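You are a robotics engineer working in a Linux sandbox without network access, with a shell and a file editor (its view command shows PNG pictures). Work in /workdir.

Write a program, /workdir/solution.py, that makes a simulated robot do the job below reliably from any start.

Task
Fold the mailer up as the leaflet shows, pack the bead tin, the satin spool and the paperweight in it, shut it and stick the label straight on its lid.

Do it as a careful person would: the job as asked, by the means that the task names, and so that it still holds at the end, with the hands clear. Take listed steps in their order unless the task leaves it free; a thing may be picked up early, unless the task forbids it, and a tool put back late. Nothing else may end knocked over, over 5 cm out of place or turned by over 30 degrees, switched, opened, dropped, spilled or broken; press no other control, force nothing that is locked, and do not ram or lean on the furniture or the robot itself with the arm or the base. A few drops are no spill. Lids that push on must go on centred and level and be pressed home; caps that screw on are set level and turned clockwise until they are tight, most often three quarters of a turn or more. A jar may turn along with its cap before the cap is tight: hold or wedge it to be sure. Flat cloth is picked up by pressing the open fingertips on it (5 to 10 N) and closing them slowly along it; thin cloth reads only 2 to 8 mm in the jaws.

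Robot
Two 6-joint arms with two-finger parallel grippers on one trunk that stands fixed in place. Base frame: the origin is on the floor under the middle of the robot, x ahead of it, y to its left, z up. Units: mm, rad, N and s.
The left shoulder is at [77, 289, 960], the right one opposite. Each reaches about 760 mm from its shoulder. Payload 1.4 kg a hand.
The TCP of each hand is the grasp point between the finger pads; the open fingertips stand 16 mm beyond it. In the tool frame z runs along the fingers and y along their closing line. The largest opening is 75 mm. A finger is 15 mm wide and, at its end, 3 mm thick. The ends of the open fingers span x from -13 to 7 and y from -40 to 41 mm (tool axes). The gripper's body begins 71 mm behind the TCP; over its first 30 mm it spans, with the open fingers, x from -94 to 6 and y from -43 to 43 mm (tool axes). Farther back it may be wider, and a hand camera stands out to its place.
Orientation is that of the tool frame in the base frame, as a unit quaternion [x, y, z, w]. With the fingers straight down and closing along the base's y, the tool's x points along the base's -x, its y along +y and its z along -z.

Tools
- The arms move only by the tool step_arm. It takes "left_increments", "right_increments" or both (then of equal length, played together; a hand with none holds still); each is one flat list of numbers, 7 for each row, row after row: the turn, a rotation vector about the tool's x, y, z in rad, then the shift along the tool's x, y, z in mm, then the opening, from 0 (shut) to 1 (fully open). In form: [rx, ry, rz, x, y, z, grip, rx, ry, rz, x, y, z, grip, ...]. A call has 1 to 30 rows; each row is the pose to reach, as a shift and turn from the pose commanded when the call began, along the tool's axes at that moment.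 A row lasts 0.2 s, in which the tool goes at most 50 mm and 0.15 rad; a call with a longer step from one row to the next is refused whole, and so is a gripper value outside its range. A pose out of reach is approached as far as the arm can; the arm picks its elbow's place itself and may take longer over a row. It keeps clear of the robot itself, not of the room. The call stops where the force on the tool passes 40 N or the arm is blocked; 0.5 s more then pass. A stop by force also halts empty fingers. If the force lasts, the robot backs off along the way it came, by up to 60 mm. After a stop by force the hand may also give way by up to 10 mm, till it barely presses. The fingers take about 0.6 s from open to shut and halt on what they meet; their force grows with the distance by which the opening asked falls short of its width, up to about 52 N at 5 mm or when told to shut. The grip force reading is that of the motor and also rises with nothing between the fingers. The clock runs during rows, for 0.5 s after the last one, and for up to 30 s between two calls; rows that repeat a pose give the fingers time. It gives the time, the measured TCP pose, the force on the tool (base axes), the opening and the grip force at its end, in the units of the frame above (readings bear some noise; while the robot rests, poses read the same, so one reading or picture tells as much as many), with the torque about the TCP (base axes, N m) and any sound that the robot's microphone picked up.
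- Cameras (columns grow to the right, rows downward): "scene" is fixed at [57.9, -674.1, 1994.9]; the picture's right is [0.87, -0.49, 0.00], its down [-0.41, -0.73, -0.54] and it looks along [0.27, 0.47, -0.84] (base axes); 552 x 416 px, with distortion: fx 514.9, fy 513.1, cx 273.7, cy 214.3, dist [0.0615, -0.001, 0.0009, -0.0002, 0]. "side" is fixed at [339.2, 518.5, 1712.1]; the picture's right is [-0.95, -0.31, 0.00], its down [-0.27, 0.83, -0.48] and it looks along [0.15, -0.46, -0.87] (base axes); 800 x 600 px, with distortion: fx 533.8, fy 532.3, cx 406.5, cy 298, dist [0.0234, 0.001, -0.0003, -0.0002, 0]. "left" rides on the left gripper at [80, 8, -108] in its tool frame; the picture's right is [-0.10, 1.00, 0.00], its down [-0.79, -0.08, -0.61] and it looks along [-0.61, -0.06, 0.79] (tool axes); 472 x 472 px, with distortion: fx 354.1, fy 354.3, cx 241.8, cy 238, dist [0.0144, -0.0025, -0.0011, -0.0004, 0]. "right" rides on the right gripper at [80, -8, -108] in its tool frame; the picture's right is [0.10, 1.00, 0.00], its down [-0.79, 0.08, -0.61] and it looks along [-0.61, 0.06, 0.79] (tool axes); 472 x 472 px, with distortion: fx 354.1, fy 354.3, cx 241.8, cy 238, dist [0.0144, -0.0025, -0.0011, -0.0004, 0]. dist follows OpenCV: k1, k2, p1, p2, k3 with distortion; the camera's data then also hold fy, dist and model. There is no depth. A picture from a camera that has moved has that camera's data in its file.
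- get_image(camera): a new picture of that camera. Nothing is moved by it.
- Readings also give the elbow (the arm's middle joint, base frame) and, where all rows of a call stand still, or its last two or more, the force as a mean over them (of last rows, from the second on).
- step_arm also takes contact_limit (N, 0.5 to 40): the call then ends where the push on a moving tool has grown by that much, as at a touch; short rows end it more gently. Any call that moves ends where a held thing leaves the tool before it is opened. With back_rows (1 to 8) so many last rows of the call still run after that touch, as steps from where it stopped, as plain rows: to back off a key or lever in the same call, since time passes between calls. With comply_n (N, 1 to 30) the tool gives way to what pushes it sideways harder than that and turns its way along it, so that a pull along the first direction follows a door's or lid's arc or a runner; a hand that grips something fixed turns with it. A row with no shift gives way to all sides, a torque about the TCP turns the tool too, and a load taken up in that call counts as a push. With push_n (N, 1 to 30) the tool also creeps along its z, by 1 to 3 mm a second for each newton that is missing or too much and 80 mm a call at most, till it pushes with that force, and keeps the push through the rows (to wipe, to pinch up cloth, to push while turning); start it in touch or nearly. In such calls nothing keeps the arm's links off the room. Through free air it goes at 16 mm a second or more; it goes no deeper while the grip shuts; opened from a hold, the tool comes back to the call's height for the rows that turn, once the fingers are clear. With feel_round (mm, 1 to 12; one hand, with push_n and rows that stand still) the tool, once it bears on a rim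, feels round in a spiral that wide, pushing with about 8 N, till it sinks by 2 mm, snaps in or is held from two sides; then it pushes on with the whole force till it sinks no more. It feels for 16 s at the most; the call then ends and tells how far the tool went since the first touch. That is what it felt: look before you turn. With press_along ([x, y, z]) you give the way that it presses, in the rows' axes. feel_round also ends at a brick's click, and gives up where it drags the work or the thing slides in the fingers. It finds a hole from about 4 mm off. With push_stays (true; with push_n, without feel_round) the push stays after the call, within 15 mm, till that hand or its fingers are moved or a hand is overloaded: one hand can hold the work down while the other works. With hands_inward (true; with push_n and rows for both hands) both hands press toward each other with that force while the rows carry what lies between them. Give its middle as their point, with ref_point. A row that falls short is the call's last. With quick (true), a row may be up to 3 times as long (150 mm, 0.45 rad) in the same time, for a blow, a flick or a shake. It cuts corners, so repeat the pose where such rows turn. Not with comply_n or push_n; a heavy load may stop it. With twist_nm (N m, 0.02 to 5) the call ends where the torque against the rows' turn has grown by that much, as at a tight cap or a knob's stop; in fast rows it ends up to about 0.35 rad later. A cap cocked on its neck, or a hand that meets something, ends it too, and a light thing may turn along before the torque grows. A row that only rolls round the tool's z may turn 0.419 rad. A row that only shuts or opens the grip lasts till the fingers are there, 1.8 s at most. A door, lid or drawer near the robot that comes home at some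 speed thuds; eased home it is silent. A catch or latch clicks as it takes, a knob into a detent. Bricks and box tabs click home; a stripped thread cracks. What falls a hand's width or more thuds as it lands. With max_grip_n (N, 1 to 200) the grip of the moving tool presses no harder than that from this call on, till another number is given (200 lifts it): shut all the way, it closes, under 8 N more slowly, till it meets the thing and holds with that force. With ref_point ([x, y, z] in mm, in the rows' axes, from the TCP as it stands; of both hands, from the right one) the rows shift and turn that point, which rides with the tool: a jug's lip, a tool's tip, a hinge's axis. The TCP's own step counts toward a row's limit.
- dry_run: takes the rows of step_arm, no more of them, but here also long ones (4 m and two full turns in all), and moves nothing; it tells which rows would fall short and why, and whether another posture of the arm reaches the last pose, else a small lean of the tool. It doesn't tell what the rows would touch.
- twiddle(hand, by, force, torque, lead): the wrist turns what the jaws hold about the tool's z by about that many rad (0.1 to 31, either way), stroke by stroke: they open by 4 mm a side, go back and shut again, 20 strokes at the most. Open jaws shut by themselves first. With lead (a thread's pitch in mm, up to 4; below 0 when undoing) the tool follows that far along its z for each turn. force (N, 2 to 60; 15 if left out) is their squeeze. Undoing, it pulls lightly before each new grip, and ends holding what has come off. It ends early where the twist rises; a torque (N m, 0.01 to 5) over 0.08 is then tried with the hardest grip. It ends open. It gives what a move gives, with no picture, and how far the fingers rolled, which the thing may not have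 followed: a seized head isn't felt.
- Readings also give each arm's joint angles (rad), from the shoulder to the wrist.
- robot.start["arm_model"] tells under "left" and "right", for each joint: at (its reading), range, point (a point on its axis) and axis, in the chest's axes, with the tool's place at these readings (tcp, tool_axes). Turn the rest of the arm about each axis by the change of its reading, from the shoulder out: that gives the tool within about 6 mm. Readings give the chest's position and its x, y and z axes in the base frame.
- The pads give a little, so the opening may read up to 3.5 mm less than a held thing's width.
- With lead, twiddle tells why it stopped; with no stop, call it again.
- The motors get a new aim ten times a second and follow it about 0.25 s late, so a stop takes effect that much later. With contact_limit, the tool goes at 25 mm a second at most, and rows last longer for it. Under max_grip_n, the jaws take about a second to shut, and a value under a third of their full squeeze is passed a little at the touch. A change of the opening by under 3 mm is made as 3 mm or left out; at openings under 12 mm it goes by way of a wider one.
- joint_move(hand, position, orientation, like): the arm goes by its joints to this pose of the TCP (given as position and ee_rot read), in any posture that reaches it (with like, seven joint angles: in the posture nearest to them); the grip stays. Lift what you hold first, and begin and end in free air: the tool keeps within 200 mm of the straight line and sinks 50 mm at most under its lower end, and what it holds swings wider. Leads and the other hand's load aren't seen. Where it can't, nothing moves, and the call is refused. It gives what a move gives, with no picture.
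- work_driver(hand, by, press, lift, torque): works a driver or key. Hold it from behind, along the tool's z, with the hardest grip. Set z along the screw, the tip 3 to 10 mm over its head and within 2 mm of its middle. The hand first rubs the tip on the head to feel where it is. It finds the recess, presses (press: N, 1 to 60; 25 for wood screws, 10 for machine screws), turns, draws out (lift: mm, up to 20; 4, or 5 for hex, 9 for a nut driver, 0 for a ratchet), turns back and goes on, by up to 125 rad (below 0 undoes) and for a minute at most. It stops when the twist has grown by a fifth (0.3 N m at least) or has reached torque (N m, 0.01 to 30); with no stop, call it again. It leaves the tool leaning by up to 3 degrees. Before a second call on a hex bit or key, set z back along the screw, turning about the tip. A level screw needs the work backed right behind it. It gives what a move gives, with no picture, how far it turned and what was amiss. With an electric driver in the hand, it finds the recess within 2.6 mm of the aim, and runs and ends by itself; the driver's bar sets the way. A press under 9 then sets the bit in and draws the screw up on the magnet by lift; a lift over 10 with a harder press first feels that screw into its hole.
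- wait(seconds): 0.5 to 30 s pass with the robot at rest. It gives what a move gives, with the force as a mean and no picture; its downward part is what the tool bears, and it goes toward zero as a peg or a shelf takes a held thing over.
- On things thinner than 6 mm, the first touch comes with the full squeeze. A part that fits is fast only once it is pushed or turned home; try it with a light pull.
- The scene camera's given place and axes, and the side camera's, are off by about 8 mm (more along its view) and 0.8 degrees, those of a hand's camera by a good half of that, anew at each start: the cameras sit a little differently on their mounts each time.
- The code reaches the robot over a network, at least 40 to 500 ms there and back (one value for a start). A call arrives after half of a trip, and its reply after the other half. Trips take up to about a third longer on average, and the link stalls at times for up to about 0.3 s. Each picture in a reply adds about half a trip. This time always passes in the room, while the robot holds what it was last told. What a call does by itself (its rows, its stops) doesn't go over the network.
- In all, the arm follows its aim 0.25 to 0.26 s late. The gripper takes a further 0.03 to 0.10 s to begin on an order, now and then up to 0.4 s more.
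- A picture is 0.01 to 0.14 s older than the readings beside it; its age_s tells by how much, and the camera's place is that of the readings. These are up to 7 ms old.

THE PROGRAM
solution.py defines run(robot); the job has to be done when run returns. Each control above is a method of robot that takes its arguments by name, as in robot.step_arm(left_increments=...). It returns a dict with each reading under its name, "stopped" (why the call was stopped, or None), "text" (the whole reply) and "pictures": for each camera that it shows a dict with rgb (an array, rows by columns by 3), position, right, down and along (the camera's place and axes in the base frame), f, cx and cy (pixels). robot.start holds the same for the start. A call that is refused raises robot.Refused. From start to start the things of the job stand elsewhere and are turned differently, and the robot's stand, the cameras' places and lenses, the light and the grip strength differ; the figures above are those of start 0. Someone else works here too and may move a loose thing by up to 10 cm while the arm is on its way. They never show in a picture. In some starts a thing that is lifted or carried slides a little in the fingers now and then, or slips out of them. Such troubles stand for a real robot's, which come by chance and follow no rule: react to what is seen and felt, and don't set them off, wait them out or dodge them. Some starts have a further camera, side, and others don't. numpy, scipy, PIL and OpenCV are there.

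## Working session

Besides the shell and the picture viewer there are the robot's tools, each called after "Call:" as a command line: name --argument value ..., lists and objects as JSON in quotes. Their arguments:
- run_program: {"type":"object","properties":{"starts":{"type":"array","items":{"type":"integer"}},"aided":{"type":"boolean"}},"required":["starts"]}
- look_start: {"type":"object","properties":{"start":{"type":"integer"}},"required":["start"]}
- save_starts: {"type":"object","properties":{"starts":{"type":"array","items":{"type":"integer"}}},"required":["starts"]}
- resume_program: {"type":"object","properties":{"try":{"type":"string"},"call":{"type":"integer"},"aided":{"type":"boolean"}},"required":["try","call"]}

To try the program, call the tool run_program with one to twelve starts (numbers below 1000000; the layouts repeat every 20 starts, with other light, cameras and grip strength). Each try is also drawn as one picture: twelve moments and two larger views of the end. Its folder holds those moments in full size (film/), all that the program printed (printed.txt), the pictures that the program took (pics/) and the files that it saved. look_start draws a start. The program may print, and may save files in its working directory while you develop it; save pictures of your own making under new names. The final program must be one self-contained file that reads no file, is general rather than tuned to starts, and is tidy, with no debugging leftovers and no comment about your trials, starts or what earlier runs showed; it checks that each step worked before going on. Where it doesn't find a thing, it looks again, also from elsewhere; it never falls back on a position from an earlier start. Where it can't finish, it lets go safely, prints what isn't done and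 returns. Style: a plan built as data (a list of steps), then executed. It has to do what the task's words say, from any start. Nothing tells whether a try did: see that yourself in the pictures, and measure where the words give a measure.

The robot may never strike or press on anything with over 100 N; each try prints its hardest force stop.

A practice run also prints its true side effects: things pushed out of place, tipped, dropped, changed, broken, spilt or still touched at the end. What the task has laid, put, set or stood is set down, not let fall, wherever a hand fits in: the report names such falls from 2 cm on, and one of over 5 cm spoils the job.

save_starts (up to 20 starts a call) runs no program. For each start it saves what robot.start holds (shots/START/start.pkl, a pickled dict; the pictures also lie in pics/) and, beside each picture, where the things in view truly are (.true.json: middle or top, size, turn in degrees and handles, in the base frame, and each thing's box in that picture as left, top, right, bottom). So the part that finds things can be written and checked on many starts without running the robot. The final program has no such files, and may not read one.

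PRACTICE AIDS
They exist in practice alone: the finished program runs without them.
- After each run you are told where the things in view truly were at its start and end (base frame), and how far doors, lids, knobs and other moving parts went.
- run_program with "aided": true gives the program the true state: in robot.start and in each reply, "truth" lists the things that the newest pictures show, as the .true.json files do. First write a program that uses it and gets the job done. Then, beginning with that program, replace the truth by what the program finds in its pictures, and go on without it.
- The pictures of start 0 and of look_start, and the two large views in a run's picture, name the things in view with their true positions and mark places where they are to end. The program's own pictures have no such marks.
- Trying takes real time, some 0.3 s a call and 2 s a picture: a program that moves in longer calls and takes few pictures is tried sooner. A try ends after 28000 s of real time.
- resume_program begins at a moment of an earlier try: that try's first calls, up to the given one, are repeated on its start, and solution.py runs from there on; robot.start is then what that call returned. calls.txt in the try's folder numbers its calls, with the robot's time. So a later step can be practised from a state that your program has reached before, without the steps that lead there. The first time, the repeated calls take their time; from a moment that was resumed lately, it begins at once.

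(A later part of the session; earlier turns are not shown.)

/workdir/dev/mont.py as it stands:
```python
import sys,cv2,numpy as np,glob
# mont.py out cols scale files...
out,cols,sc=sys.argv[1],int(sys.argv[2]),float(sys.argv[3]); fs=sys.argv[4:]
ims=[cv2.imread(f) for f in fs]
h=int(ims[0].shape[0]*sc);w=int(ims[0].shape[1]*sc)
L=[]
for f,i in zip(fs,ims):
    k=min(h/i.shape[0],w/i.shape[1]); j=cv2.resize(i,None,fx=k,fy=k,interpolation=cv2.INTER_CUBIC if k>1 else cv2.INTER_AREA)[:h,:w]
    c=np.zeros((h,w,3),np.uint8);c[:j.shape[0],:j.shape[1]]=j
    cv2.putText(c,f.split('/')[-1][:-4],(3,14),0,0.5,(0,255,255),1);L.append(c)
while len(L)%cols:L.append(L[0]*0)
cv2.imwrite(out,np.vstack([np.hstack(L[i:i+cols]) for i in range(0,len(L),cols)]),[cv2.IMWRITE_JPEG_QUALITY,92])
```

```bash
cd /workdir && ls && wc -l src/*.py dev/*.py && cat dev/e4.py && cat build.sh last.sh
```

```text
__pycache__
build.sh
calib1.py
calib2.py
dev
fitshape.py
hin.py
last.sh
ov.py
pics
runs
shots
solution.py
src
start0
t1.py
t2.py
t3.py
t4.py
v
   95 src/10_geom.py
   62 src/15_cam.py
  238 src/20_arm.py
  121 src/30_blank.py
  123 src/32_model.py
   62 src/40_job.py
  104 src/50_moves.py
  150 src/60_fold.py
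   25 dev/cam.py
   26 dev/e1.py
   28 dev/e2.py
   11 dev/e3.py
    9 dev/e4.py
   13 dev/e5.py
   97 dev/help.py
    9 dev/kfit.py
   31 dev/kin.py
   51 dev/lib0.py
   50 dev/mock.py
   12 dev/mont.py
   14 dev/off.py
   17 dev/prim.py
   41 dev/shape.py
 1389 total
def experiment(j):
    L,R=j.arms
    slide_to(j,385,95,0,L); ckpt(j,'slid')
    j.bend_ear('front wall'); sync(j); ckpt(j,'fear')
    j.start_wall('front wall'); sync(j); ckpt(j,'fstart')
    j.raise_front(130); sync(j); snap(j,'f'); ckpt(j,'front')
    j.bend_ear('back wall'); sync(j); ckpt(j,'bear')
    j.start_wall('back wall'); sync(j); ckpt(j,'bstart')
    j.raise_back(130); sync(j); snap(j,'b'); ckpt(j,'back')
#!/bin/bash
# build.sh exp.py [run checkpoint] : library + dev helpers + experiment
cd /workdir; cat src/[0-8]*.py dev/help.py "$1" > solution.py
if [ -n "$2" ]; then python3 - "$2" "$3" >> solution.py <<'P'
import sys,pickle,base64,zlib,glob
f=glob.glob(f'runs/{sys.argv[1]}*/ck_{sys.argv[2]}.pkl');assert len(f)==1,f
b=open(f[0],'rb').read();print('\nRESUME =',repr(base64.b64encode(zlib.compress(b))))
print('resume',f[0].split('/')[1],'call',pickle.loads(b)['n'],file=sys.stderr)
P
fi
python3 -m py_compile solution.py
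#!/bin/bash
# last.sh [cols scale] : log and montage of the last run
cd /workdir; d=$(ls -d runs/* | tail -1); date +%T; echo $d; cut -c1-${W:-330} $d/log.txt | tail -n ${N:-60}
rm -f v/m.jpg; ls $d/s*_*.png >/dev/null 2>&1 && python3 dev/mont.py v/m.jpg ${1:-4} ${2:-0.85} $(ls $d/s[0-9]*.png)
```

```bash
cd /workdir && cat src/10_geom.py src/15_cam.py src/20_arm.py
```

```text
"""Fold the mailer, pack it, shut it and label it.

Units are mm, degrees (for card and hand angles) and rad (for joints). The flat blank serves as the target by which
both arms and all cameras are calibrated; from then on poses are those of the true fingertips.
"""
import copy
from functools import partial

import cv2
import numpy as np
from scipy.ndimage import map_coordinates
from scipy.optimize import least_squares
from scipy.spatial import cKDTree
from scipy.spatial.transform import Rotation

TABLE = 740.0                       # height of the table's top
X, Y, Z = np.eye(3)


class Failed(Exception):
    """A step did not do what it should."""


# ---------------------------------------------------------------- geometry

def vec(*v):
    return np.array(v, float)


def unit(v):
    return v / (np.linalg.norm(v, axis=-1, keepdims=True) + 1e-12)


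def turn(axis, degrees):
    return Rotation.from_rotvec(np.radians(degrees) * unit(np.asarray(axis, float))).as_matrix()


def exp_rot(v):
    return Rotation.from_rotvec(v).as_matrix()


def log_rot(R):
    return Rotation.from_matrix(R).as_rotvec()


def sind(a):
    return np.sin(np.radians(a))


def cosd(a):
    return np.cos(np.radians(a))


def wrap(degrees, period=360.0):
    return (degrees + period / 2) % period - period / 2


class Pose:
    """A rigid placement: pose(points) maps points out of it, a * b chains two."""

    def __init__(self, p=(0, 0, 0), R=np.eye(3)):
        self.p, self.R = np.array(p, float), np.array(R, float)

    def __call__(self, points):
        return np.asarray(points, float) @ self.R.T + self.p

    def __mul__(self, other):
        return Pose(self(other.p), self.R @ other.R)

    def inv(self):
        return Pose(-self.R.T @ self.p, self.R.T)

    def shifted(self, d):
        return Pose(self.p + d, self.R)

    def towards(self, other, t):
        return Pose(self.p + (other.p - self.p) * t, self.R @ exp_rot(log_rot(self.R.T @ other.R) * t))

    @property
    def yaw(self):
        return np.degrees(np.arctan2(self.R[1, 0], self.R[0, 0]))


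def flat(x, y, yaw, z=TABLE):
    return Pose((x, y, z), turn(Z, yaw))


def hinge(point, axis, degrees):
    R = turn(axis, degrees)
    return Pose(point - R @ point, R)


def hand(yaw=0.0, lean=0.0, towards=0.0):
    """Fingers down and turned by yaw (at 0 the camera looks along x), then leant so that they point to a bearing."""
    return turn(turn(Z, towards) @ -Y, lean) @ turn(Z, yaw) @ np.diag([-1.0, 1.0, -1.0])


# ---------------------------------------------------------------- cameras

class Camera:
    """One picture with its lens and place."""

    def __init__(self, data):
        axes = np.array([data["right"], data["down"], data["along"]], float).T
        self.pose = Pose(data["position"], Rotation.from_matrix(axes).as_matrix())
        self.focal, self.centre = vec(data["f"], data.get("fy", data["f"])), vec(data["cx"], data["cy"])
        self.dist = np.array(data.get("dist", np.zeros(5)), float)
        self.rgb = np.ascontiguousarray(data["rgb"])
        logs = np.log(self.rgb.astype(np.float32) + 4)
        self.pink = logs[..., 0] + logs[..., 2] - 2 * logs[..., 1]
        dark = cv2.morphologyEx((self.rgb.max(axis=2) < 70).astype(np.uint8), cv2.MORPH_OPEN, np.ones((5, 5)))
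        self.hidden = cv2.dilate(dark, np.ones((5, 5)))

    def at(self, pose):
        other = copy.copy(self)
        other.pose = pose
        return other

    def pixels(self, local):
        """Pixels of points given in the camera's own axes."""
        x, y = (local[..., i] / np.maximum(local[..., 2], 1.0) for i in (0, 1))
        r2 = np.minimum(x * x + y * y, 3.0)
        k1, k2, p1, p2, _ = self.dist
        radial = 1 + k1 * r2 + k2 * r2 * r2
        return np.stack([x * radial + 2 * p1 * x * y + p2 * (r2 + 2 * x * x),
                         y * radial + 2 * p2 * x * y + p1 * (r2 + 2 * y * y)], axis=-1) * self.focal + self.centre

    def project(self, points):
        return self.pixels((np.asarray(points, float) - self.pose.p) @ self.pose.R)

    def on_level(self, pixels, z):
        """Where the pixels' rays meet a level plane."""
        K = np.array([[self.focal[0], 0, self.centre[0]], [0, self.focal[1], self.centre[1]], [0, 0, 1]])
        xy = cv2.undistortPoints(np.asarray(pixels, float).reshape(-1, 1, 2), K, self.dist).reshape(-1, 2)
        rays = np.c_[xy, np.ones(len(xy))] @ self.pose.R.T
        return self.pose.p + rays * (z - self.pose.p[2]) / rays[:, 2:]

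    def sample(self, image, points, outside=0):
        """The image's values at a grid of points in space."""
        uv = self.project(points).astype(np.float32)
        return cv2.remap(image, uv[..., 0], uv[..., 1], cv2.INTER_LINEAR, borderValue=outside)

    def card_edges(self, points, along, outward, reach):
        """Seek the step from card to no card across each projected edge point: (found, pixel, normal)."""
        uv = self.project(points)
        tangent = unit(self.project(points + 0.5 * along) - uv)
        normal = np.c_[-tangent[:, 1], tangent[:, 0]]
        normal *= np.sign(((self.project(points + outward) - uv) * normal).sum(axis=1))[:, None]
        t = np.arange(-reach - 1.5, reach + 1.6, 0.5)
        grid = (uv[:, None] + t[:, None] * normal[:, None])[..., ::-1].transpose(2, 0, 1)
        value, hidden = map_coordinates(self.pink, grid, order=1), map_coordinates(self.hidden, grid, order=0, cval=1) > 0
        step, t = np.where(hidden[:, :-6] | hidden[:, 6:], 0, value[:, :-6] - value[:, 6:]), t[3:-3]
        best = np.argmax(step * (1 - 0.3 * np.abs(t) / reach), axis=1)
        peak = step[np.arange(len(best)), best]
        weight = np.clip(step - 0.6 * peak[:, None], 0, None) * (np.abs(t - t[best, None]) < 3)
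        offset = (weight * t).sum(axis=1) / (weight.sum(axis=1) + 1e-9)
        return peak > 0.2, uv + offset[:, None] * normal, normal


# ---------------------------------------------------------------- arms

TIP = vec(0, 0, 16)                 # the fingertips, from the TCP
OPENING = 75.0
PIN = 60.0                          # the opening of a hand that holds the mailer down
STICTION = vec(2, 6, 4, 4, 4, 4) / 1000       # how far each joint stays behind its aim
STIFFNESS = vec(75, 75, 72, 15.5, 11, 10) * 1000    # of the motors, in N mm a rad
FLEX = vec(2, 0.8, 2.2, 5, 9, 10) / 1e6             # of the links, which the readings don't show, in rad a N mm
BACKLASH = vec(2, 1, 0, 0, 0.3, 0.3) / 1000   # how far each link stays behind its motor
# What is calibrated, as (expected value, spread): joint zeros; turn and shift of the camera's mount; turn and shift of
# the arm's foot; give of the joints under the arm's weight.
ARM_PRIOR = np.array([(0, .03)] * 3 + [(0, .07)] * 3 + [(0, .005)] * 3 + [(0, 3.5)] * 3 + [(0, .01), (-.015, .015), (0, .03)]
                     + [(0, 20)] * 3 + [(.006, .005), (.025, .012), (.13, .05), (.22, .08)]).T


class Press:
    """A force that the hand is to exert at a point given from the fingertips, in the hand's axes."""

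    def __init__(self, force=(0, 0, 0), at=(0, 0, 0), torque=(0, 0, 0)):
        self.force, self.at, self.torque = np.array([force, at, torque], float)

    def wrench(self, pose):
        return np.r_[self.force, np.cross(pose.R @ self.at, self.force) + self.torque]


class Key:
    """One moment of a stroke: the fingertips' pose, their opening, what they press with, and the panels' angles then."""

    def __init__(self, pose, opening, press=Press(), angles=None):
        self.pose, self.opening, self.press, self.angles = pose, opening, press, angles

    def shifted(self, d):
        return Key(self.pose.shifted(d), self.opening, angles=self.angles)


class Arm:
    """Kinematics of one arm, as its motors read them and as they truly are."""

    def __init__(self, start, name):
        model = start["arm_model"][name]
        chest = Pose(start["chest position"], np.array(start["chest axes"]).T)
        self.name, self.side = name, 1 if name == "left" else -1
        self.joints = [i for i, a in enumerate(model["axis"]) if np.any(a)]
        self.zero, self.limits = np.array(model["at"])[self.joints], np.array(model["range"])[self.joints]
        self.points = chest(model["point"])[self.joints]
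        self.axes = unit(np.array(model["axis"])[self.joints] @ chest.R.T)
        self.cross = np.array([np.cross(np.eye(3), a) for a in self.axes])
        self.tool = chest * Pose(model["tcp"], Rotation.from_matrix(np.array(model["tool_axes"]).T).as_matrix())
        self.mount = self.tool.inv() * Camera(start["pictures"][name]).pose
        self.errors = ARM_PRIOR[0].copy()
        self.q = self.zero.copy()           # as last read
        self.aim = self.zero.copy()         # where the joints should be
        self.sent = self.tool               # the pose last commanded
        self.drift = np.zeros(6)            # which way each joint last went, -1 to 1
        self.trim = np.zeros(6)             # added to the aim to make up for what the readings show
        self.grip = 1.0
        self.wrench = np.zeros(6)           # the force and torque that the hand is told to exert

    def chain(self, q):
        """TCP place and axes, joint places and joint axes, for any array of joint readings."""
        R, t = np.eye(3), np.zeros(3)
        points, axes = np.empty(q.shape + (3,)), np.empty(q.shape + (3,))
        d = (q - self.zero)[..., None, None]
        turns = np.eye(3) + np.sin(d) * self.cross + (1 - np.cos(d)) * (self.cross @ self.cross)
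        for j in range(6):
            points[..., j, :], axes[..., j, :] = R @ self.points[j] + t, R @ self.axes[j]
            R = R @ turns[..., j, :, :]
            t = points[..., j, :] - R @ self.points[j]
        return R @ self.tool.p + t, R @ self.tool.R, points, axes

    def true_chain(self, q, drift=0.0, errors=None):
        """The same for the true arm, with the fingertips' place for the TCP's."""
        e = self.errors if errors is None else errors
        p, R, points, axes = self.chain(q)
        load = np.zeros(q.shape)
        for centre, last, mass in ((points[..., 2, :], 2, 1.5), (points[..., 3, :], 3, 1.2), (p - R @ vec(44, 0, 110), 5, 1)):
            arm = centre[..., None, :] - points[..., :last, :]
            load[..., :last] += mass * (arm[..., 0] * axes[..., :last, 1] - arm[..., 1] * axes[..., :last, 0]) / 1000
        p, R, points, axes = self.chain(q + e[:6] + load * np.r_[0, e[18:22], 0] - drift * BACKLASH)
        foot, about = exp_rot(e[12:15]), vec(380, 100, TABLE)
        shift = about - foot @ about + e[15:18]
        return (p + R @ TIP) @ foot.T + shift, foot @ R, points @ foot.T + shift, axes @ foot.T

    def true_mount(self, errors=None):
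        """The camera, from the fingertips."""
        e = self.errors if errors is None else errors
        return Pose(self.mount.p + e[9:12] - TIP, exp_rot(e[6:9]) @ self.mount.R)

    def torques(self, q, wrench):
        tip, _, points, axes = self.true_chain(q)
        return (np.cross(axes, tip[..., None, :] - points) * wrench[..., None, :3] + axes * wrench[..., None, 3:]).sum(axis=-1)

    def give(self, q, wrench):
        """How far the joints' aims must lead for the hand to exert this."""
        return self.torques(q, wrench) * (1 / STIFFNESS + FLEX)

    @property
    def pose(self):
        return Pose(*self.true_chain(self.q - FLEX * self.torques(self.q, self.wrench), self.drift)[:2])

    @property
    def felt(self):
        """The force that the fingertips exert, from how far the joints are behind their aims."""
        torques = (self.aim + self.give(self.aim, self.wrench) - self.q) * STIFFNESS
        levers = self.torques(self.q, np.eye(6)[:3]).T
        weights = 1 / (STICTION * STIFFNESS + 0.1 * np.abs(torques))
        return np.linalg.lstsq(levers * weights[:, None], torques * weights, rcond=None)[0]

    @property
    def goal(self):
        return Pose(*self.true_chain(self.aim)[:2])

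    def solve(self, poses, q=None):
        """Joint readings that bring the fingertips to these poses, and how far each is from the joints' ends."""
        p, R = np.array([a.p for a in poses]), np.array([a.R for a in poses])
        q = np.broadcast_to(self.aim if q is None else q, (len(poses), 6)).copy()
        for _ in range(40):
            at, axes_at, points, axes = self.true_chain(q)
            miss = np.c_[(p - at) / 200, log_rot(R @ axes_at.swapaxes(1, 2))]
            size = np.linalg.norm(miss, axis=1)
            if size.max() < 2e-4:
                break
            J = np.concatenate([np.cross(axes, at[:, None] - points) / 200, axes], axis=2)
            damping = (1e-4 + 0.05 * size)[:, None, None] * np.eye(6)
            step = np.linalg.solve(J @ J.swapaxes(1, 2) + damping, J @ miss[..., None])[..., 0]
            q += step / np.maximum(1, np.abs(step).max(axis=1, keepdims=True) / 0.4)
        room = np.minimum(q - self.limits[:, 0], self.limits[:, 1] - q)
        room[:, 2] = np.minimum(room[:, 2], q[:, 2] - 0.3)
        return q, np.where(size < 2e-3, room.min(axis=1), -1.0)

    def posture(self, poses):
        """Solve from the arm's usual posture, turned towards each pose."""
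        d = np.array([a.p for a in poses]) - self.points[0]
        q = np.tile(vec(0, 0.7, 1.4, 0.9, 1.57, 0), (len(poses), 1))
        q[:, 0] = np.arctan2(d[:, 1], d[:, 0]) * self.axes[0, 2]
        return self.solve(poses, q)

    def line(self, *stops, step=30.0, swing=7.0):
        """Rows along straight lines. A stop is a pose, or else an opening in mm or a Press for the poses after it."""
        poses, grips, wrenches, last, grip, wrench, press = [], [], [], self.goal, self.grip, self.wrench, None
        for stop in stops:
            if isinstance(stop, Press):
                press = stop
            elif not isinstance(stop, Pose):
                grip = min(1.0, stop / OPENING)
            else:
                after = wrench if press is None else press.wrench(stop)
                angle = np.degrees(np.linalg.norm(log_rot(last.R.T @ stop.R)))
                n = int(np.ceil(max(np.linalg.norm(stop.p - last.p) / step, angle / swing, np.abs(after - wrench)[:3].max() / 4, 1e-3)))
                poses += [last.towards(stop, (i + 1) / n) for i in range(n)]
                grips += [grip] * n
                wrenches += list(np.linspace(wrench, after, n + 1)[1:])
                last, wrench = stop, after
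        q, room = self.posture(poses)
        if room.min() < 0.03:
            raise Failed(f"the {self.name} hand cannot reach {poses[room.argmin()].p.round()}")
        return list(zip(q, grips, wrenches))

    def sweep(self, pose, opening=None):
        """Rows that turn the joints evenly to a pose."""
        (q,), (room,) = self.posture([pose])
        if room < 0.03:
            raise Failed(f"the {self.name} hand cannot reach {pose.p.round()}")
        return self.sweep_joints(q, opening=opening)

    def sweep_joints(self, *stops, opening=None):
        """Rows that turn the joints evenly through these readings, easing off and in."""
        grip, path = self.grip if opening is None else min(1.0, opening / OPENING), np.array([self.aim, *stops])
        gone = np.r_[0, np.cumsum((np.abs(np.diff(path, axis=0)) * vec(1, 1, 1, 0.8, 0.8, 0.7)).max(axis=1) + 1e-6)]
        t = np.linspace(0, 1, 4 + int(gone[-1] / 0.075))[1:]
        return [(q, grip, np.zeros(6)) for q in np.transpose([np.interp(t * t * (3 - 2 * t) * gone[-1], gone, j) for j in path.T])]

    def commands(self, rows):
        """The TCP poses to send for these rows: ahead of their aims by what the joints stick and give."""
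        out, aim, drift, last = [], self.aim, self.drift, self.sent
        for q, grip, wrench in rows:
            drift = np.clip(drift + (q - aim) / 0.002, -1, 1)
            pose = Pose(*self.chain(q + drift * STICTION + self.give(q, wrench) + self.trim)[:2])
            n = int(max(np.linalg.norm(pose.p - last.p) / 48, np.linalg.norm(log_rot(last.R.T @ pose.R)) / 0.145)) + 1
            out += [(last.towards(pose, (i + 1) / n), grip, q, drift, wrench) for i in range(n)]
            aim, last = q, pose
        return out


class Machine:
    """The robot: plays rows on both arms and keeps their state."""

    def __init__(self, robot):
        self.robot, self.reply = robot, robot.start
        self.left, self.right = self.arms = [Arm(robot.start, name) for name in ("left", "right")]
        self.read(robot.start)

    def read(self, reply):
        self.reply = reply
        for arm in self.arms:
            tcp = Pose(reply[arm.name + "_position"], Rotation.from_quat(reply[arm.name + "_ee_rot"]).as_matrix())
            arm.q = np.array(reply[arm.name + "_joint angles"])[arm.joints]
            p, R, points, axes = arm.chain(arm.q)
            J = np.c_[np.cross(axes, p - points) / 0.1, axes / 0.001].T
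            miss = np.r_[(tcp.p - p) / 0.1, log_rot(tcp.R @ R.T) / 0.001]
            arm.q += np.linalg.solve(J.T @ J + np.eye(6) / 0.001 ** 2, J.T @ miss)
            arm.tcp, arm.opening = tcp, reply[arm.name + "_opening"]
            arm.force = np.array(reply[arm.name + "_contact_force"])

    def play(self, rows, **options):
        """Play {arm: rows} together; the shorter list waits at its end. Tells what was heard."""
        plans = {arm: arm.commands(r) for arm, r in rows.items()}
        count, heard = max(map(len, plans.values())), ""
        for first in range(0, count, 30):
            args = {}
            for arm, plan in plans.items():
                part = (plan + plan[-1:] * count)[first:min(count, first + 30)]
                steps = [(arm.sent.inv() * pose, grip) for pose, grip, *_ in part]
                args[arm.name + "_increments"] = [float(v) for s, grip in steps for v in (*log_rot(s.R), *s.p, grip)]
                arm.sent, arm.grip, arm.aim, arm.drift, arm.wrench = part[-1]
            self.read(self.robot.step_arm(**args, **options))
            heard += str(self.reply.get("sound", ""))
            if self.reply["stopped"] or "out of reach" in self.reply["text"]:
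                for arm in plans:
                    arm.sent, arm.aim, arm.trim, arm.wrench = arm.tcp, arm.q.copy(), np.zeros(6), np.zeros(6)
                raise Failed(f"the arm stopped short: {self.reply['stopped'] or 'out of reach'}")
        return heard

    def move(self, arm, *stops, step=30.0, swing=7.0, **options):
        return self.play({arm: arm.line(*stops, step=step, swing=swing)}, **options)

    def settle(self):
        """Wait till the arms have stopped swinging."""
        for _ in range(5):
            before = np.array([arm.q for arm in self.arms])
            self.read(self.robot.wait(seconds=0.6))
            if np.abs(before - [arm.q for arm in self.arms]).max() < 0.0015:
                break

    def picture(self, name):
        return Camera(self.robot.get_image(camera=name)["pictures"][name])
```

```bash
cd /workdir && cat src/30_blank.py src/32_model.py src/40_job.py
```

```text
# ---------------------------------------------------------------- the mailer
# Its frame: the origin is under the middle of the floor, x points to the lid, y to the left.

CARD = 2.2
HALF_X, HALF_Y, WALL, LID = 54.0, 88.3, 63.0, 104.5
EAR_Y, WING_Y, ROLL = 84.7, 76.5, 6.7
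# Cut edges of the left half of the flat blank, with the card on their right.
CUTS = [[(-106.6, 0), (-108, 5.4), (-112, 9.4), (-117.4, 10.8), (-117.4, 86)],
        [(-115, 89), (-114, 108.6), (-99.1, 135.1), (-61, 135.1)], [(-55.8, 137), (-55.8, 151)],
        [(-51.6, 160), (-48.6, 219.4), (-41, 219.4)], [(-15, 219.4), (15, 219.4)], [(41, 219.4), (48.6, 219.4), (51.6, 160)],
        [(55.8, 151), (55.8, 137)], [(61, 135.1), (99.1, 135.1), (114, 108.6), (115, 92)],
        [(122.2, 92), (129.4, 103), (138.7, 113), (162.8, 131), (196.1, 131), (214.9, 78.2)],
        [(226, 72.8), (265, 72.5), (278.5, 58), (278.5, 0)]]
SLOTS = [[(x, 79.9), (x + 21.1, 79.9), (x + 21.1, 83.5), (x, 83.5), (x, 79.9)] for x in (17.7, -38.8)]


def edge_points(lines, spacing=3.0):
    """Points on the top face along these cuts and their mirror images, with the cuts' directions and outward normals."""
    points, along = [], []
    for line in lines:
        for a, b in zip(np.array(line), np.array(line)[1:]):
            n = max(1, int(np.linalg.norm(b - a) / spacing))
            points += [(*(a + (b - a) * (i + 1) / (n + 1)), CARD) for i in range(n)]
            along += [(*unit(b - a), 0)] * n
    return [np.vstack([v, v * vec(1, -1, 1)]) for v in (np.array(points), np.array(along), np.cross(Z, along))]


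FLAT_EDGES = edge_points(CUTS + SLOTS)


def flat_edges(camera, blank, reach):
    """The flat blank's edges that a picture shows: points in the blank's frame, pixels and normals."""
    points, along, outward = FLAT_EDGES
    found, pixels, normals = camera.card_edges(blank(points), along @ blank.R.T, outward @ blank.R.T, reach)
    return points[found], pixels[found], normals[found]


def place_camera(camera, blank, seeds, reaches, spread=(0.04, 8.0)):
    """Move a camera till the flat blank's outline fits its picture: (share of the edges that fit, camera, edges)."""
    def moved(v):
        return camera.at(camera.pose * Pose(v[3:] * spread[1], exp_rot(v[:3] * spread[0])))

    fits = []
    for v in seeds:
        for reach in reaches:
            points, pixels, normals = flat_edges(moved(v), blank, reach)
            fit = least_squares(lambda v: np.r_[((moved(v).project(blank(points)) - pixels) * normals).sum(axis=1),
                                                v * min(1, reach / 12)], v, loss="cauchy", f_scale=reach / 5, max_nfev=6)
            v = fit.x
        good = np.abs(fit.fun[:-6]) < 1.2
        in_view = np.sum(moved(v).sample(1 - camera.hidden, blank(FLAT_EDGES[0])[None]) > 0)
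        fits.append((good.sum() / max(in_view, 120), moved(v), (points[good], pixels[good], normals[good])))
        if fits[-1][0] > 0.85:
            break
    return max(fits, key=lambda fit: fit[0])


def spot_blank(cameras):
    """The flat blank's rough pose, by sliding its shape over the fixed cameras' views of the table."""
    size, low = 4.0, vec(-150, -650)
    grid = np.stack(np.meshgrid(low[0] + size * np.arange(300), low[1] + size * np.arange(370), [TABLE], indexing="ij"), -1)[:, :, 0]
    evidence = np.zeros(grid.shape[:2], np.float32)
    for camera in cameras:
        pink, seen = camera.sample(camera.pink, grid), camera.sample(1 - camera.hidden, grid) > 0
        table = np.median(pink[100:200, 60:300][seen[100:200, 60:300]])
        evidence += np.where(seen, np.clip((pink - table - 0.28) / 0.12, -1, 1), 0)
    half = np.vstack(CUTS)
    outline = np.vstack([half, half[::-1] * (1, -1)])
    best = (-np.inf,)
    for yaw in range(-60, 61, 2):
        shape = np.zeros((151, 151), np.uint8)
        cv2.fillPoly(shape, [np.int32((outline @ turn(Z, yaw)[:2, :2].T / size + 75)[:, ::-1].round())], 1)
        template = 2.0 * shape - cv2.dilate(shape, np.ones((11, 11)))
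        score = cv2.matchTemplate(evidence, template.astype(np.float32), cv2.TM_CCORR) / shape.sum()
        i, j = np.unravel_index(score.argmax(), score.shape)
        best = max(best, (score[i, j], *grid[i + 75, j + 75, :2], yaw))
    return best[0], flat(*best[1:])


# ---------------------------------------------------------------- calibration

FINGER_ENDS = np.array([(6, -39, -1.0), (6, 39, -1.0)])      # the open fingers' corners that a hand's camera sees


def finger_ends(cameras, mount):
    """The pixels of the open fingers' ends, from what stays dark in all of a hand's pictures."""
    grey = np.percentile([c.rgb.max(axis=2) / np.median(c.rgb[:150].max(axis=2)) for c in cameras], 65, axis=0)
    ends = []
    for u0, v0 in cameras[0].at(mount).project(FINGER_ENDS).round().astype(int):
        window = grey[v0 - 45:v0 + 50, u0 - 40:u0 + 40]
        dark, light = np.percentile(window, 4), np.median(window[:6])
        _, labels, stats, _ = cv2.connectedComponentsWithStats((window < (dark + light) / 2).astype(np.uint8))
        finger = max(set(labels[-1]) - {0}, key=lambda i: stats[i, 4])
        top = stats[finger, 1]
        u = int(round(np.nonzero(labels[top:top + 4] == finger)[1].mean()))
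        end = window[top - 4:top + 5, u - 8:u + 9]
        cover = np.clip((np.median(end[:2]) - end) / (np.median(end[:2]) - end[-1].min()), 0, 1)
        cover[cover < 0.15] = 0
        ends.append((u0 - 40 + u + (cover[:8] * np.arange(-8, 9)).sum() / cover[:8].sum(),
                     v0 - 45 + top + 4.5 - cover[:, 7:10].mean(axis=1).sum()))
    return np.array(ends)


def fit_arm(arm, views, blank, ends=None):
    """Set the arm's errors so that its views of the blank, and of its own fingers, fit. Gives the misfit in pixels."""
    q, drift = np.array([v[0] for v in views]), np.array([v[1] for v in views])

    def misfit(u):
        errors = ARM_PRIOR[0] + u * ARM_PRIOR[1]
        mount, out = arm.true_mount(errors), [u]
        for p, R, (_, _, camera, (points, pixels, normals)) in zip(*arm.true_chain(q, drift, errors)[:2], views):
            out.append(((camera.at(Pose(p, R) * mount).project(blank(points[::3])) - pixels[::3]) * normals[::3]).sum(axis=1) / 3)
        if ends is not None:
            out.append((views[0][2].at(mount).project(FINGER_ENDS) - ends).ravel() / 0.15)
        return np.concatenate(out)

    fit = least_squares(misfit, (arm.errors - ARM_PRIOR[0]) / ARM_PRIOR[1], max_nfev=10)
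    arm.errors = ARM_PRIOR[0] + fit.x * ARM_PRIOR[1]
    return 3 * np.sqrt(np.mean(fit.fun[len(arm.errors):] ** 2))


def panel_table():
    """Each panel, parents first: (parent, the middle of its crease, the bearing it lies out along, its outline)."""
    def both(*half):
        return [*half, *[(x, -y) for x, y in half[::-1]]]

    panels = {"floor": (None, (0, 0), 0, both((-HALF_X, HALF_Y), (HALF_X, HALF_Y))),
              "front wall": ("floor", (-HALF_X, 0), 180, both((-117.4, 86), (-HALF_X, 86))),
              "back wall": ("floor", (HALF_X, 0), 0, both((HALF_X, 86), (117, 86))),
              "lid": ("back wall", (117, 0), 0, both((117, 77.5), (221.5, 77.5))),
              "tuck": ("lid", (221.5, 0), 0, both((221.5, 72.7), (265, 72.5), (278.5, 58)))}
    ear = [(56.5, EAR_Y), (115, EAR_Y), (114, 108.6), (99.1, 135.1), (57, 135.1)]
    wing = [(118, WING_Y), (122.2, 92), (129.4, 103), (138.7, 113), (162.8, 131), (196.1, 131), (215.5, WING_Y)]
    for side, s in (("left", 1), ("right", -1)):
        for name, parent, (x, y), outline in (
                ("front ear", "front wall", (-85.5, EAR_Y), [(-x, y) for x, y in ear]),
                ("back ear", "back wall", (85.5, EAR_Y), ear),
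                ("outer wall", "floor", (0, HALF_Y), [(-55.8, HALF_Y), (-55.8, 151.3), (55.8, 151.3), (55.8, HALF_Y)]),
                ("wall top", side + " outer wall", (0, 151.3), [(-53, 151.3), (-52, 158), (52, 158), (53, 151.3)]),
                ("inner wall", side + " wall top", (0, 158), [(-51.6, 158), (-48.6, 219.4), (48.6, 219.4), (51.6, 158)]),
                ("lid wing", "lid", (170, WING_Y), wing)):
            panels[f"{side} {name}"] = (parent, (x, s * y), s * 90, [(x, s * y) for x, y in outline])
    return panels


PANELS = panel_table()


def crease_frame(name):
    """A crease's frame in the flat blank: x runs out along the panel, y along the crease."""
    _, (x, y), bearing, _ = PANELS[name]
    return flat(x, y, bearing, CARD / 2)


def strength(name):
    """The moment at which a crease yields, in N mm."""
    outline = crease_frame(name).inv()(np.c_[PANELS[name][3], np.zeros(len(PANELS[name][3]))])
    return 1.25 * np.ptp(outline[outline[:, 0] < 3, 1])


def spring(peak):
    """By how many degrees a crease springs back."""
    return np.interp(peak, (0, 11, 24, 38, 66, 110, 180), (0, 11, 17, 23, 33, 41, 50))


def rest_after(peak):
    return peak - spring(peak)


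def panel_poses(box, angles):
    """For each panel, the pose that takes the flat blank's points to where that panel has them."""
    poses = {"floor": box}
    for name, (parent, *_) in list(PANELS.items())[1:]:
        crease = crease_frame(name)
        poses[name] = poses[parent] * hinge(crease.p, -crease.R[:, 1], angles[name])
    return poses


# ---------------------------------------------------------------- keeping clear

class Slab:
    """A convex outline with a thickness, as something to keep clear of."""

    def __init__(self, pose, outline, low, high):
        corners = np.array(outline, float)
        normals = unit((np.roll(corners, -1, axis=0) - corners) @ np.array([[0, -1.0], [1, 0]]))
        self.normals = normals * np.sign(((corners - corners.mean(axis=0)) * normals).sum(axis=1))[:, None]
        self.pose, self.offsets, self.low, self.high = pose, (corners * self.normals).sum(axis=1), low, high

    def distance(self, points):
        p = (points - self.pose.p) @ self.pose.R
        across, up = (p[..., :2] @ self.normals.T - self.offsets).max(axis=-1), np.maximum(self.low - p[..., 2], p[..., 2] - self.high)
        return np.hypot(np.maximum(across, 0), np.maximum(up, 0)) + np.minimum(np.maximum(across, up), 0)


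def block(pose, half_x, half_y, height):
    return Slab(pose, [(half_x, half_y), (half_x, -half_y), (-half_x, -half_y), (-half_x, half_y)], -50, height)


PLINTH = block(flat(-30, 0, 0), 200, 430, 115)      # the robot's own stand


def hand_balls(side):
    """Balls that fill a shut hand, from its fingertips: x, y, z, radius, and the share of the opening they move by."""
    balls = [(x, s * r, z, r, s / 2) for z, r, n in ((-13, 3.3, 3), (-23, 4.7, 3), (-35, 6.5, 3), (-49, 9, 3), (-63, 12, 3))
             for x in np.linspace(0.75 * z - 6 + r, 6 - r, n) for s in (-1, 1)]
    balls += [(x, s * 32, -85, 11, s / 8) for x in (-83, -55, -28, -1) for s in (-1, 0, 1)]
    balls += [(-44, 0, z, 30, 0) for z in (-120, -150)] + [(88, side * 8, -131, 21, 0), (55, side * 5, -118, 14, 0), (20, 0, -110, 16, 0)]
    return np.array(balls)


FINGER_BALLS = 30                                   # how many of them belong to the fingers


def arm_balls(arm, rows, sent=False):
    """Centres (row, ball, 3) and radii of the balls that fill a hand and its arm: as they are, or as commanded."""
    q = np.array([row[0] for row in rows])
    tip, R, joints, axes = arm.true_chain(q)
    if sent:
        tip, R, joints, axes = arm.chain(q + arm.give(q, np.array([row[2] for row in rows])))
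        tip = tip + R @ TIP
    balls, openings = hand_balls(arm.side), OPENING * np.array([row[1] for row in rows])
    local = balls[:, :3] + openings[:, None, None] * balls[:, 4:] * Y
    wrist = tip - R @ vec(44, 0, 182)
    links = [wrist, joints[:, 4], joints[:, 4] + 0.6 * (joints[:, 4] - wrist), (wrist + joints[:, 3]) / 2]
    links += [joints[:, a] + t * (joints[:, a - 1] - joints[:, a]) for a in (3, 2) for t in (0, 0.2, 0.4, 0.6, 0.8)]
    centres = np.concatenate([tip[:, None] + local @ R.swapaxes(1, 2), np.stack(links, axis=1)], axis=1)
    return centres, np.r_[balls[:, 3], 32, 32, 30, 34, np.full(10, 40.0)]


def gap(mine, theirs):
    """For each row of one set of balls, the least gap to any row of another."""
    (centres, radii), (others, sizes) = mine, theirs
    points = centres.reshape(-1, 3)
    gaps = [cKDTree(others[:, sizes == size].reshape(-1, 3)).query(points)[0] - size for size in np.unique(sizes)]
    return (np.min(gaps, axis=0).reshape(centres.shape[:2]) - radii).min(axis=1)


def finger_edges(opening, side):
    """Points along the edges of one finger, from the middle between the fingertips."""
    s = np.arange(0, 45, 0.5)
    return np.vstack([np.c_[x, side * (opening / 2 + y), -s] for x in (6 + 0 * s, -6 - 0.75 * s) for y in (0 * s, 2.7 + 0.28 * s)])


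# ---------------------------------------------------------------- the job

class Job(Machine):
    """What is known of the things, and the steps that are done to them."""

    def __init__(self, robot):
        super().__init__(robot)
        self.box = None             # the mailer's pose
        self.angles = dict.fromkeys(PANELS, 0.0)
        self.things = {}            # what else stands on the table
        self.down = 0               # how hard a hand pins the mailer
        self.fixed = {}             # the fixed cameras' true places

    def rest_pose(self, arm):
        return Pose((300, arm.side * 430, 960), hand(arm.side * 10))

    def park(self, *arms):
        self.play({arm: arm.sweep(self.rest_pose(arm), OPENING) for arm in arms})

    def find_blank(self):
        names = [name for name in self.robot.start["pictures"] if name not in ("left", "right")]
        self.park(*self.arms)
        cameras = [self.picture(name) for name in names]
        score, self.box = spot_blank(cameras)
        for name, camera in zip(names, cameras):
            self.fixed[name] = place_camera(camera, self.box, [np.zeros(6)], (14, 8, 5, 3), (0.015, 8))[1].pose

    def view_poses(self, arm, count):
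        """Poses from which a hand sees the blank well, as unlike each other as its reach allows."""
        rng = np.random.default_rng(0)
        poses = []
        for _ in range(600):
            R = hand(rng.uniform(-110, 110)) @ turn(Y, rng.uniform(-5, 35)) @ turn(X, rng.uniform(-25, 25))
            target = self.box((rng.uniform(-20, 90), rng.uniform(-60, 60), 0))
            pose = Pose(target - R @ (unit(vec(-0.4, 0, 0.92)) * rng.uniform(230, 300) + vec(80, 0, -124)), R)
            if pose.p[2] > 835 and pose.p[0] > 270 and self.box.inv()(pose.p)[0] < 150:
                poses.append(pose)
        q, room = arm.posture(poses)
        q = q[room > 0.12]
        scaled = q * vec(2, 2, 1.5, 2, 2, 1)
        chosen = [int(np.argmin(np.abs(q[:, 5]) + np.abs(q[:, 4] - 1.57)))]
        while len(chosen) < min(count, len(q)):
            chosen.append(int(np.linalg.norm(scaled[:, None] - scaled[chosen], axis=2).min(axis=1).argmax()))
        return q[sorted(chosen, key=lambda i: q[i, 5])]

    def calibrate(self, arm):
        views = []
        for q in self.view_poses(arm, 9):
            self.play({arm: arm.sweep_joints(q, opening=OPENING)})
            self.settle()
            camera = self.picture(arm.name).at(arm.pose * arm.true_mount())
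            seeds = [vec(a, b, 0, 0, 0, 0) for a in (0, -2, 2) for b in (0, -2, 2)]
            count, placed, edges = place_camera(camera, self.box, seeds, (30 if len(views) < 3 else 14, 14, 8, 5, 4))
            if count > 0.62:
                views.append((arm.q, arm.drift, placed, edges))
                misfit = fit_arm(arm, views, self.box)
        ends = finger_ends([v[2] for v in views], arm.true_mount())
        misfit = fit_arm(arm, views, self.box, ends)
        LOG(arm.name, len(views), round(misfit, 2), (arm.errors - ARM_PRIOR[0]) / ARM_PRIOR[1])
        self.park(arm)
```

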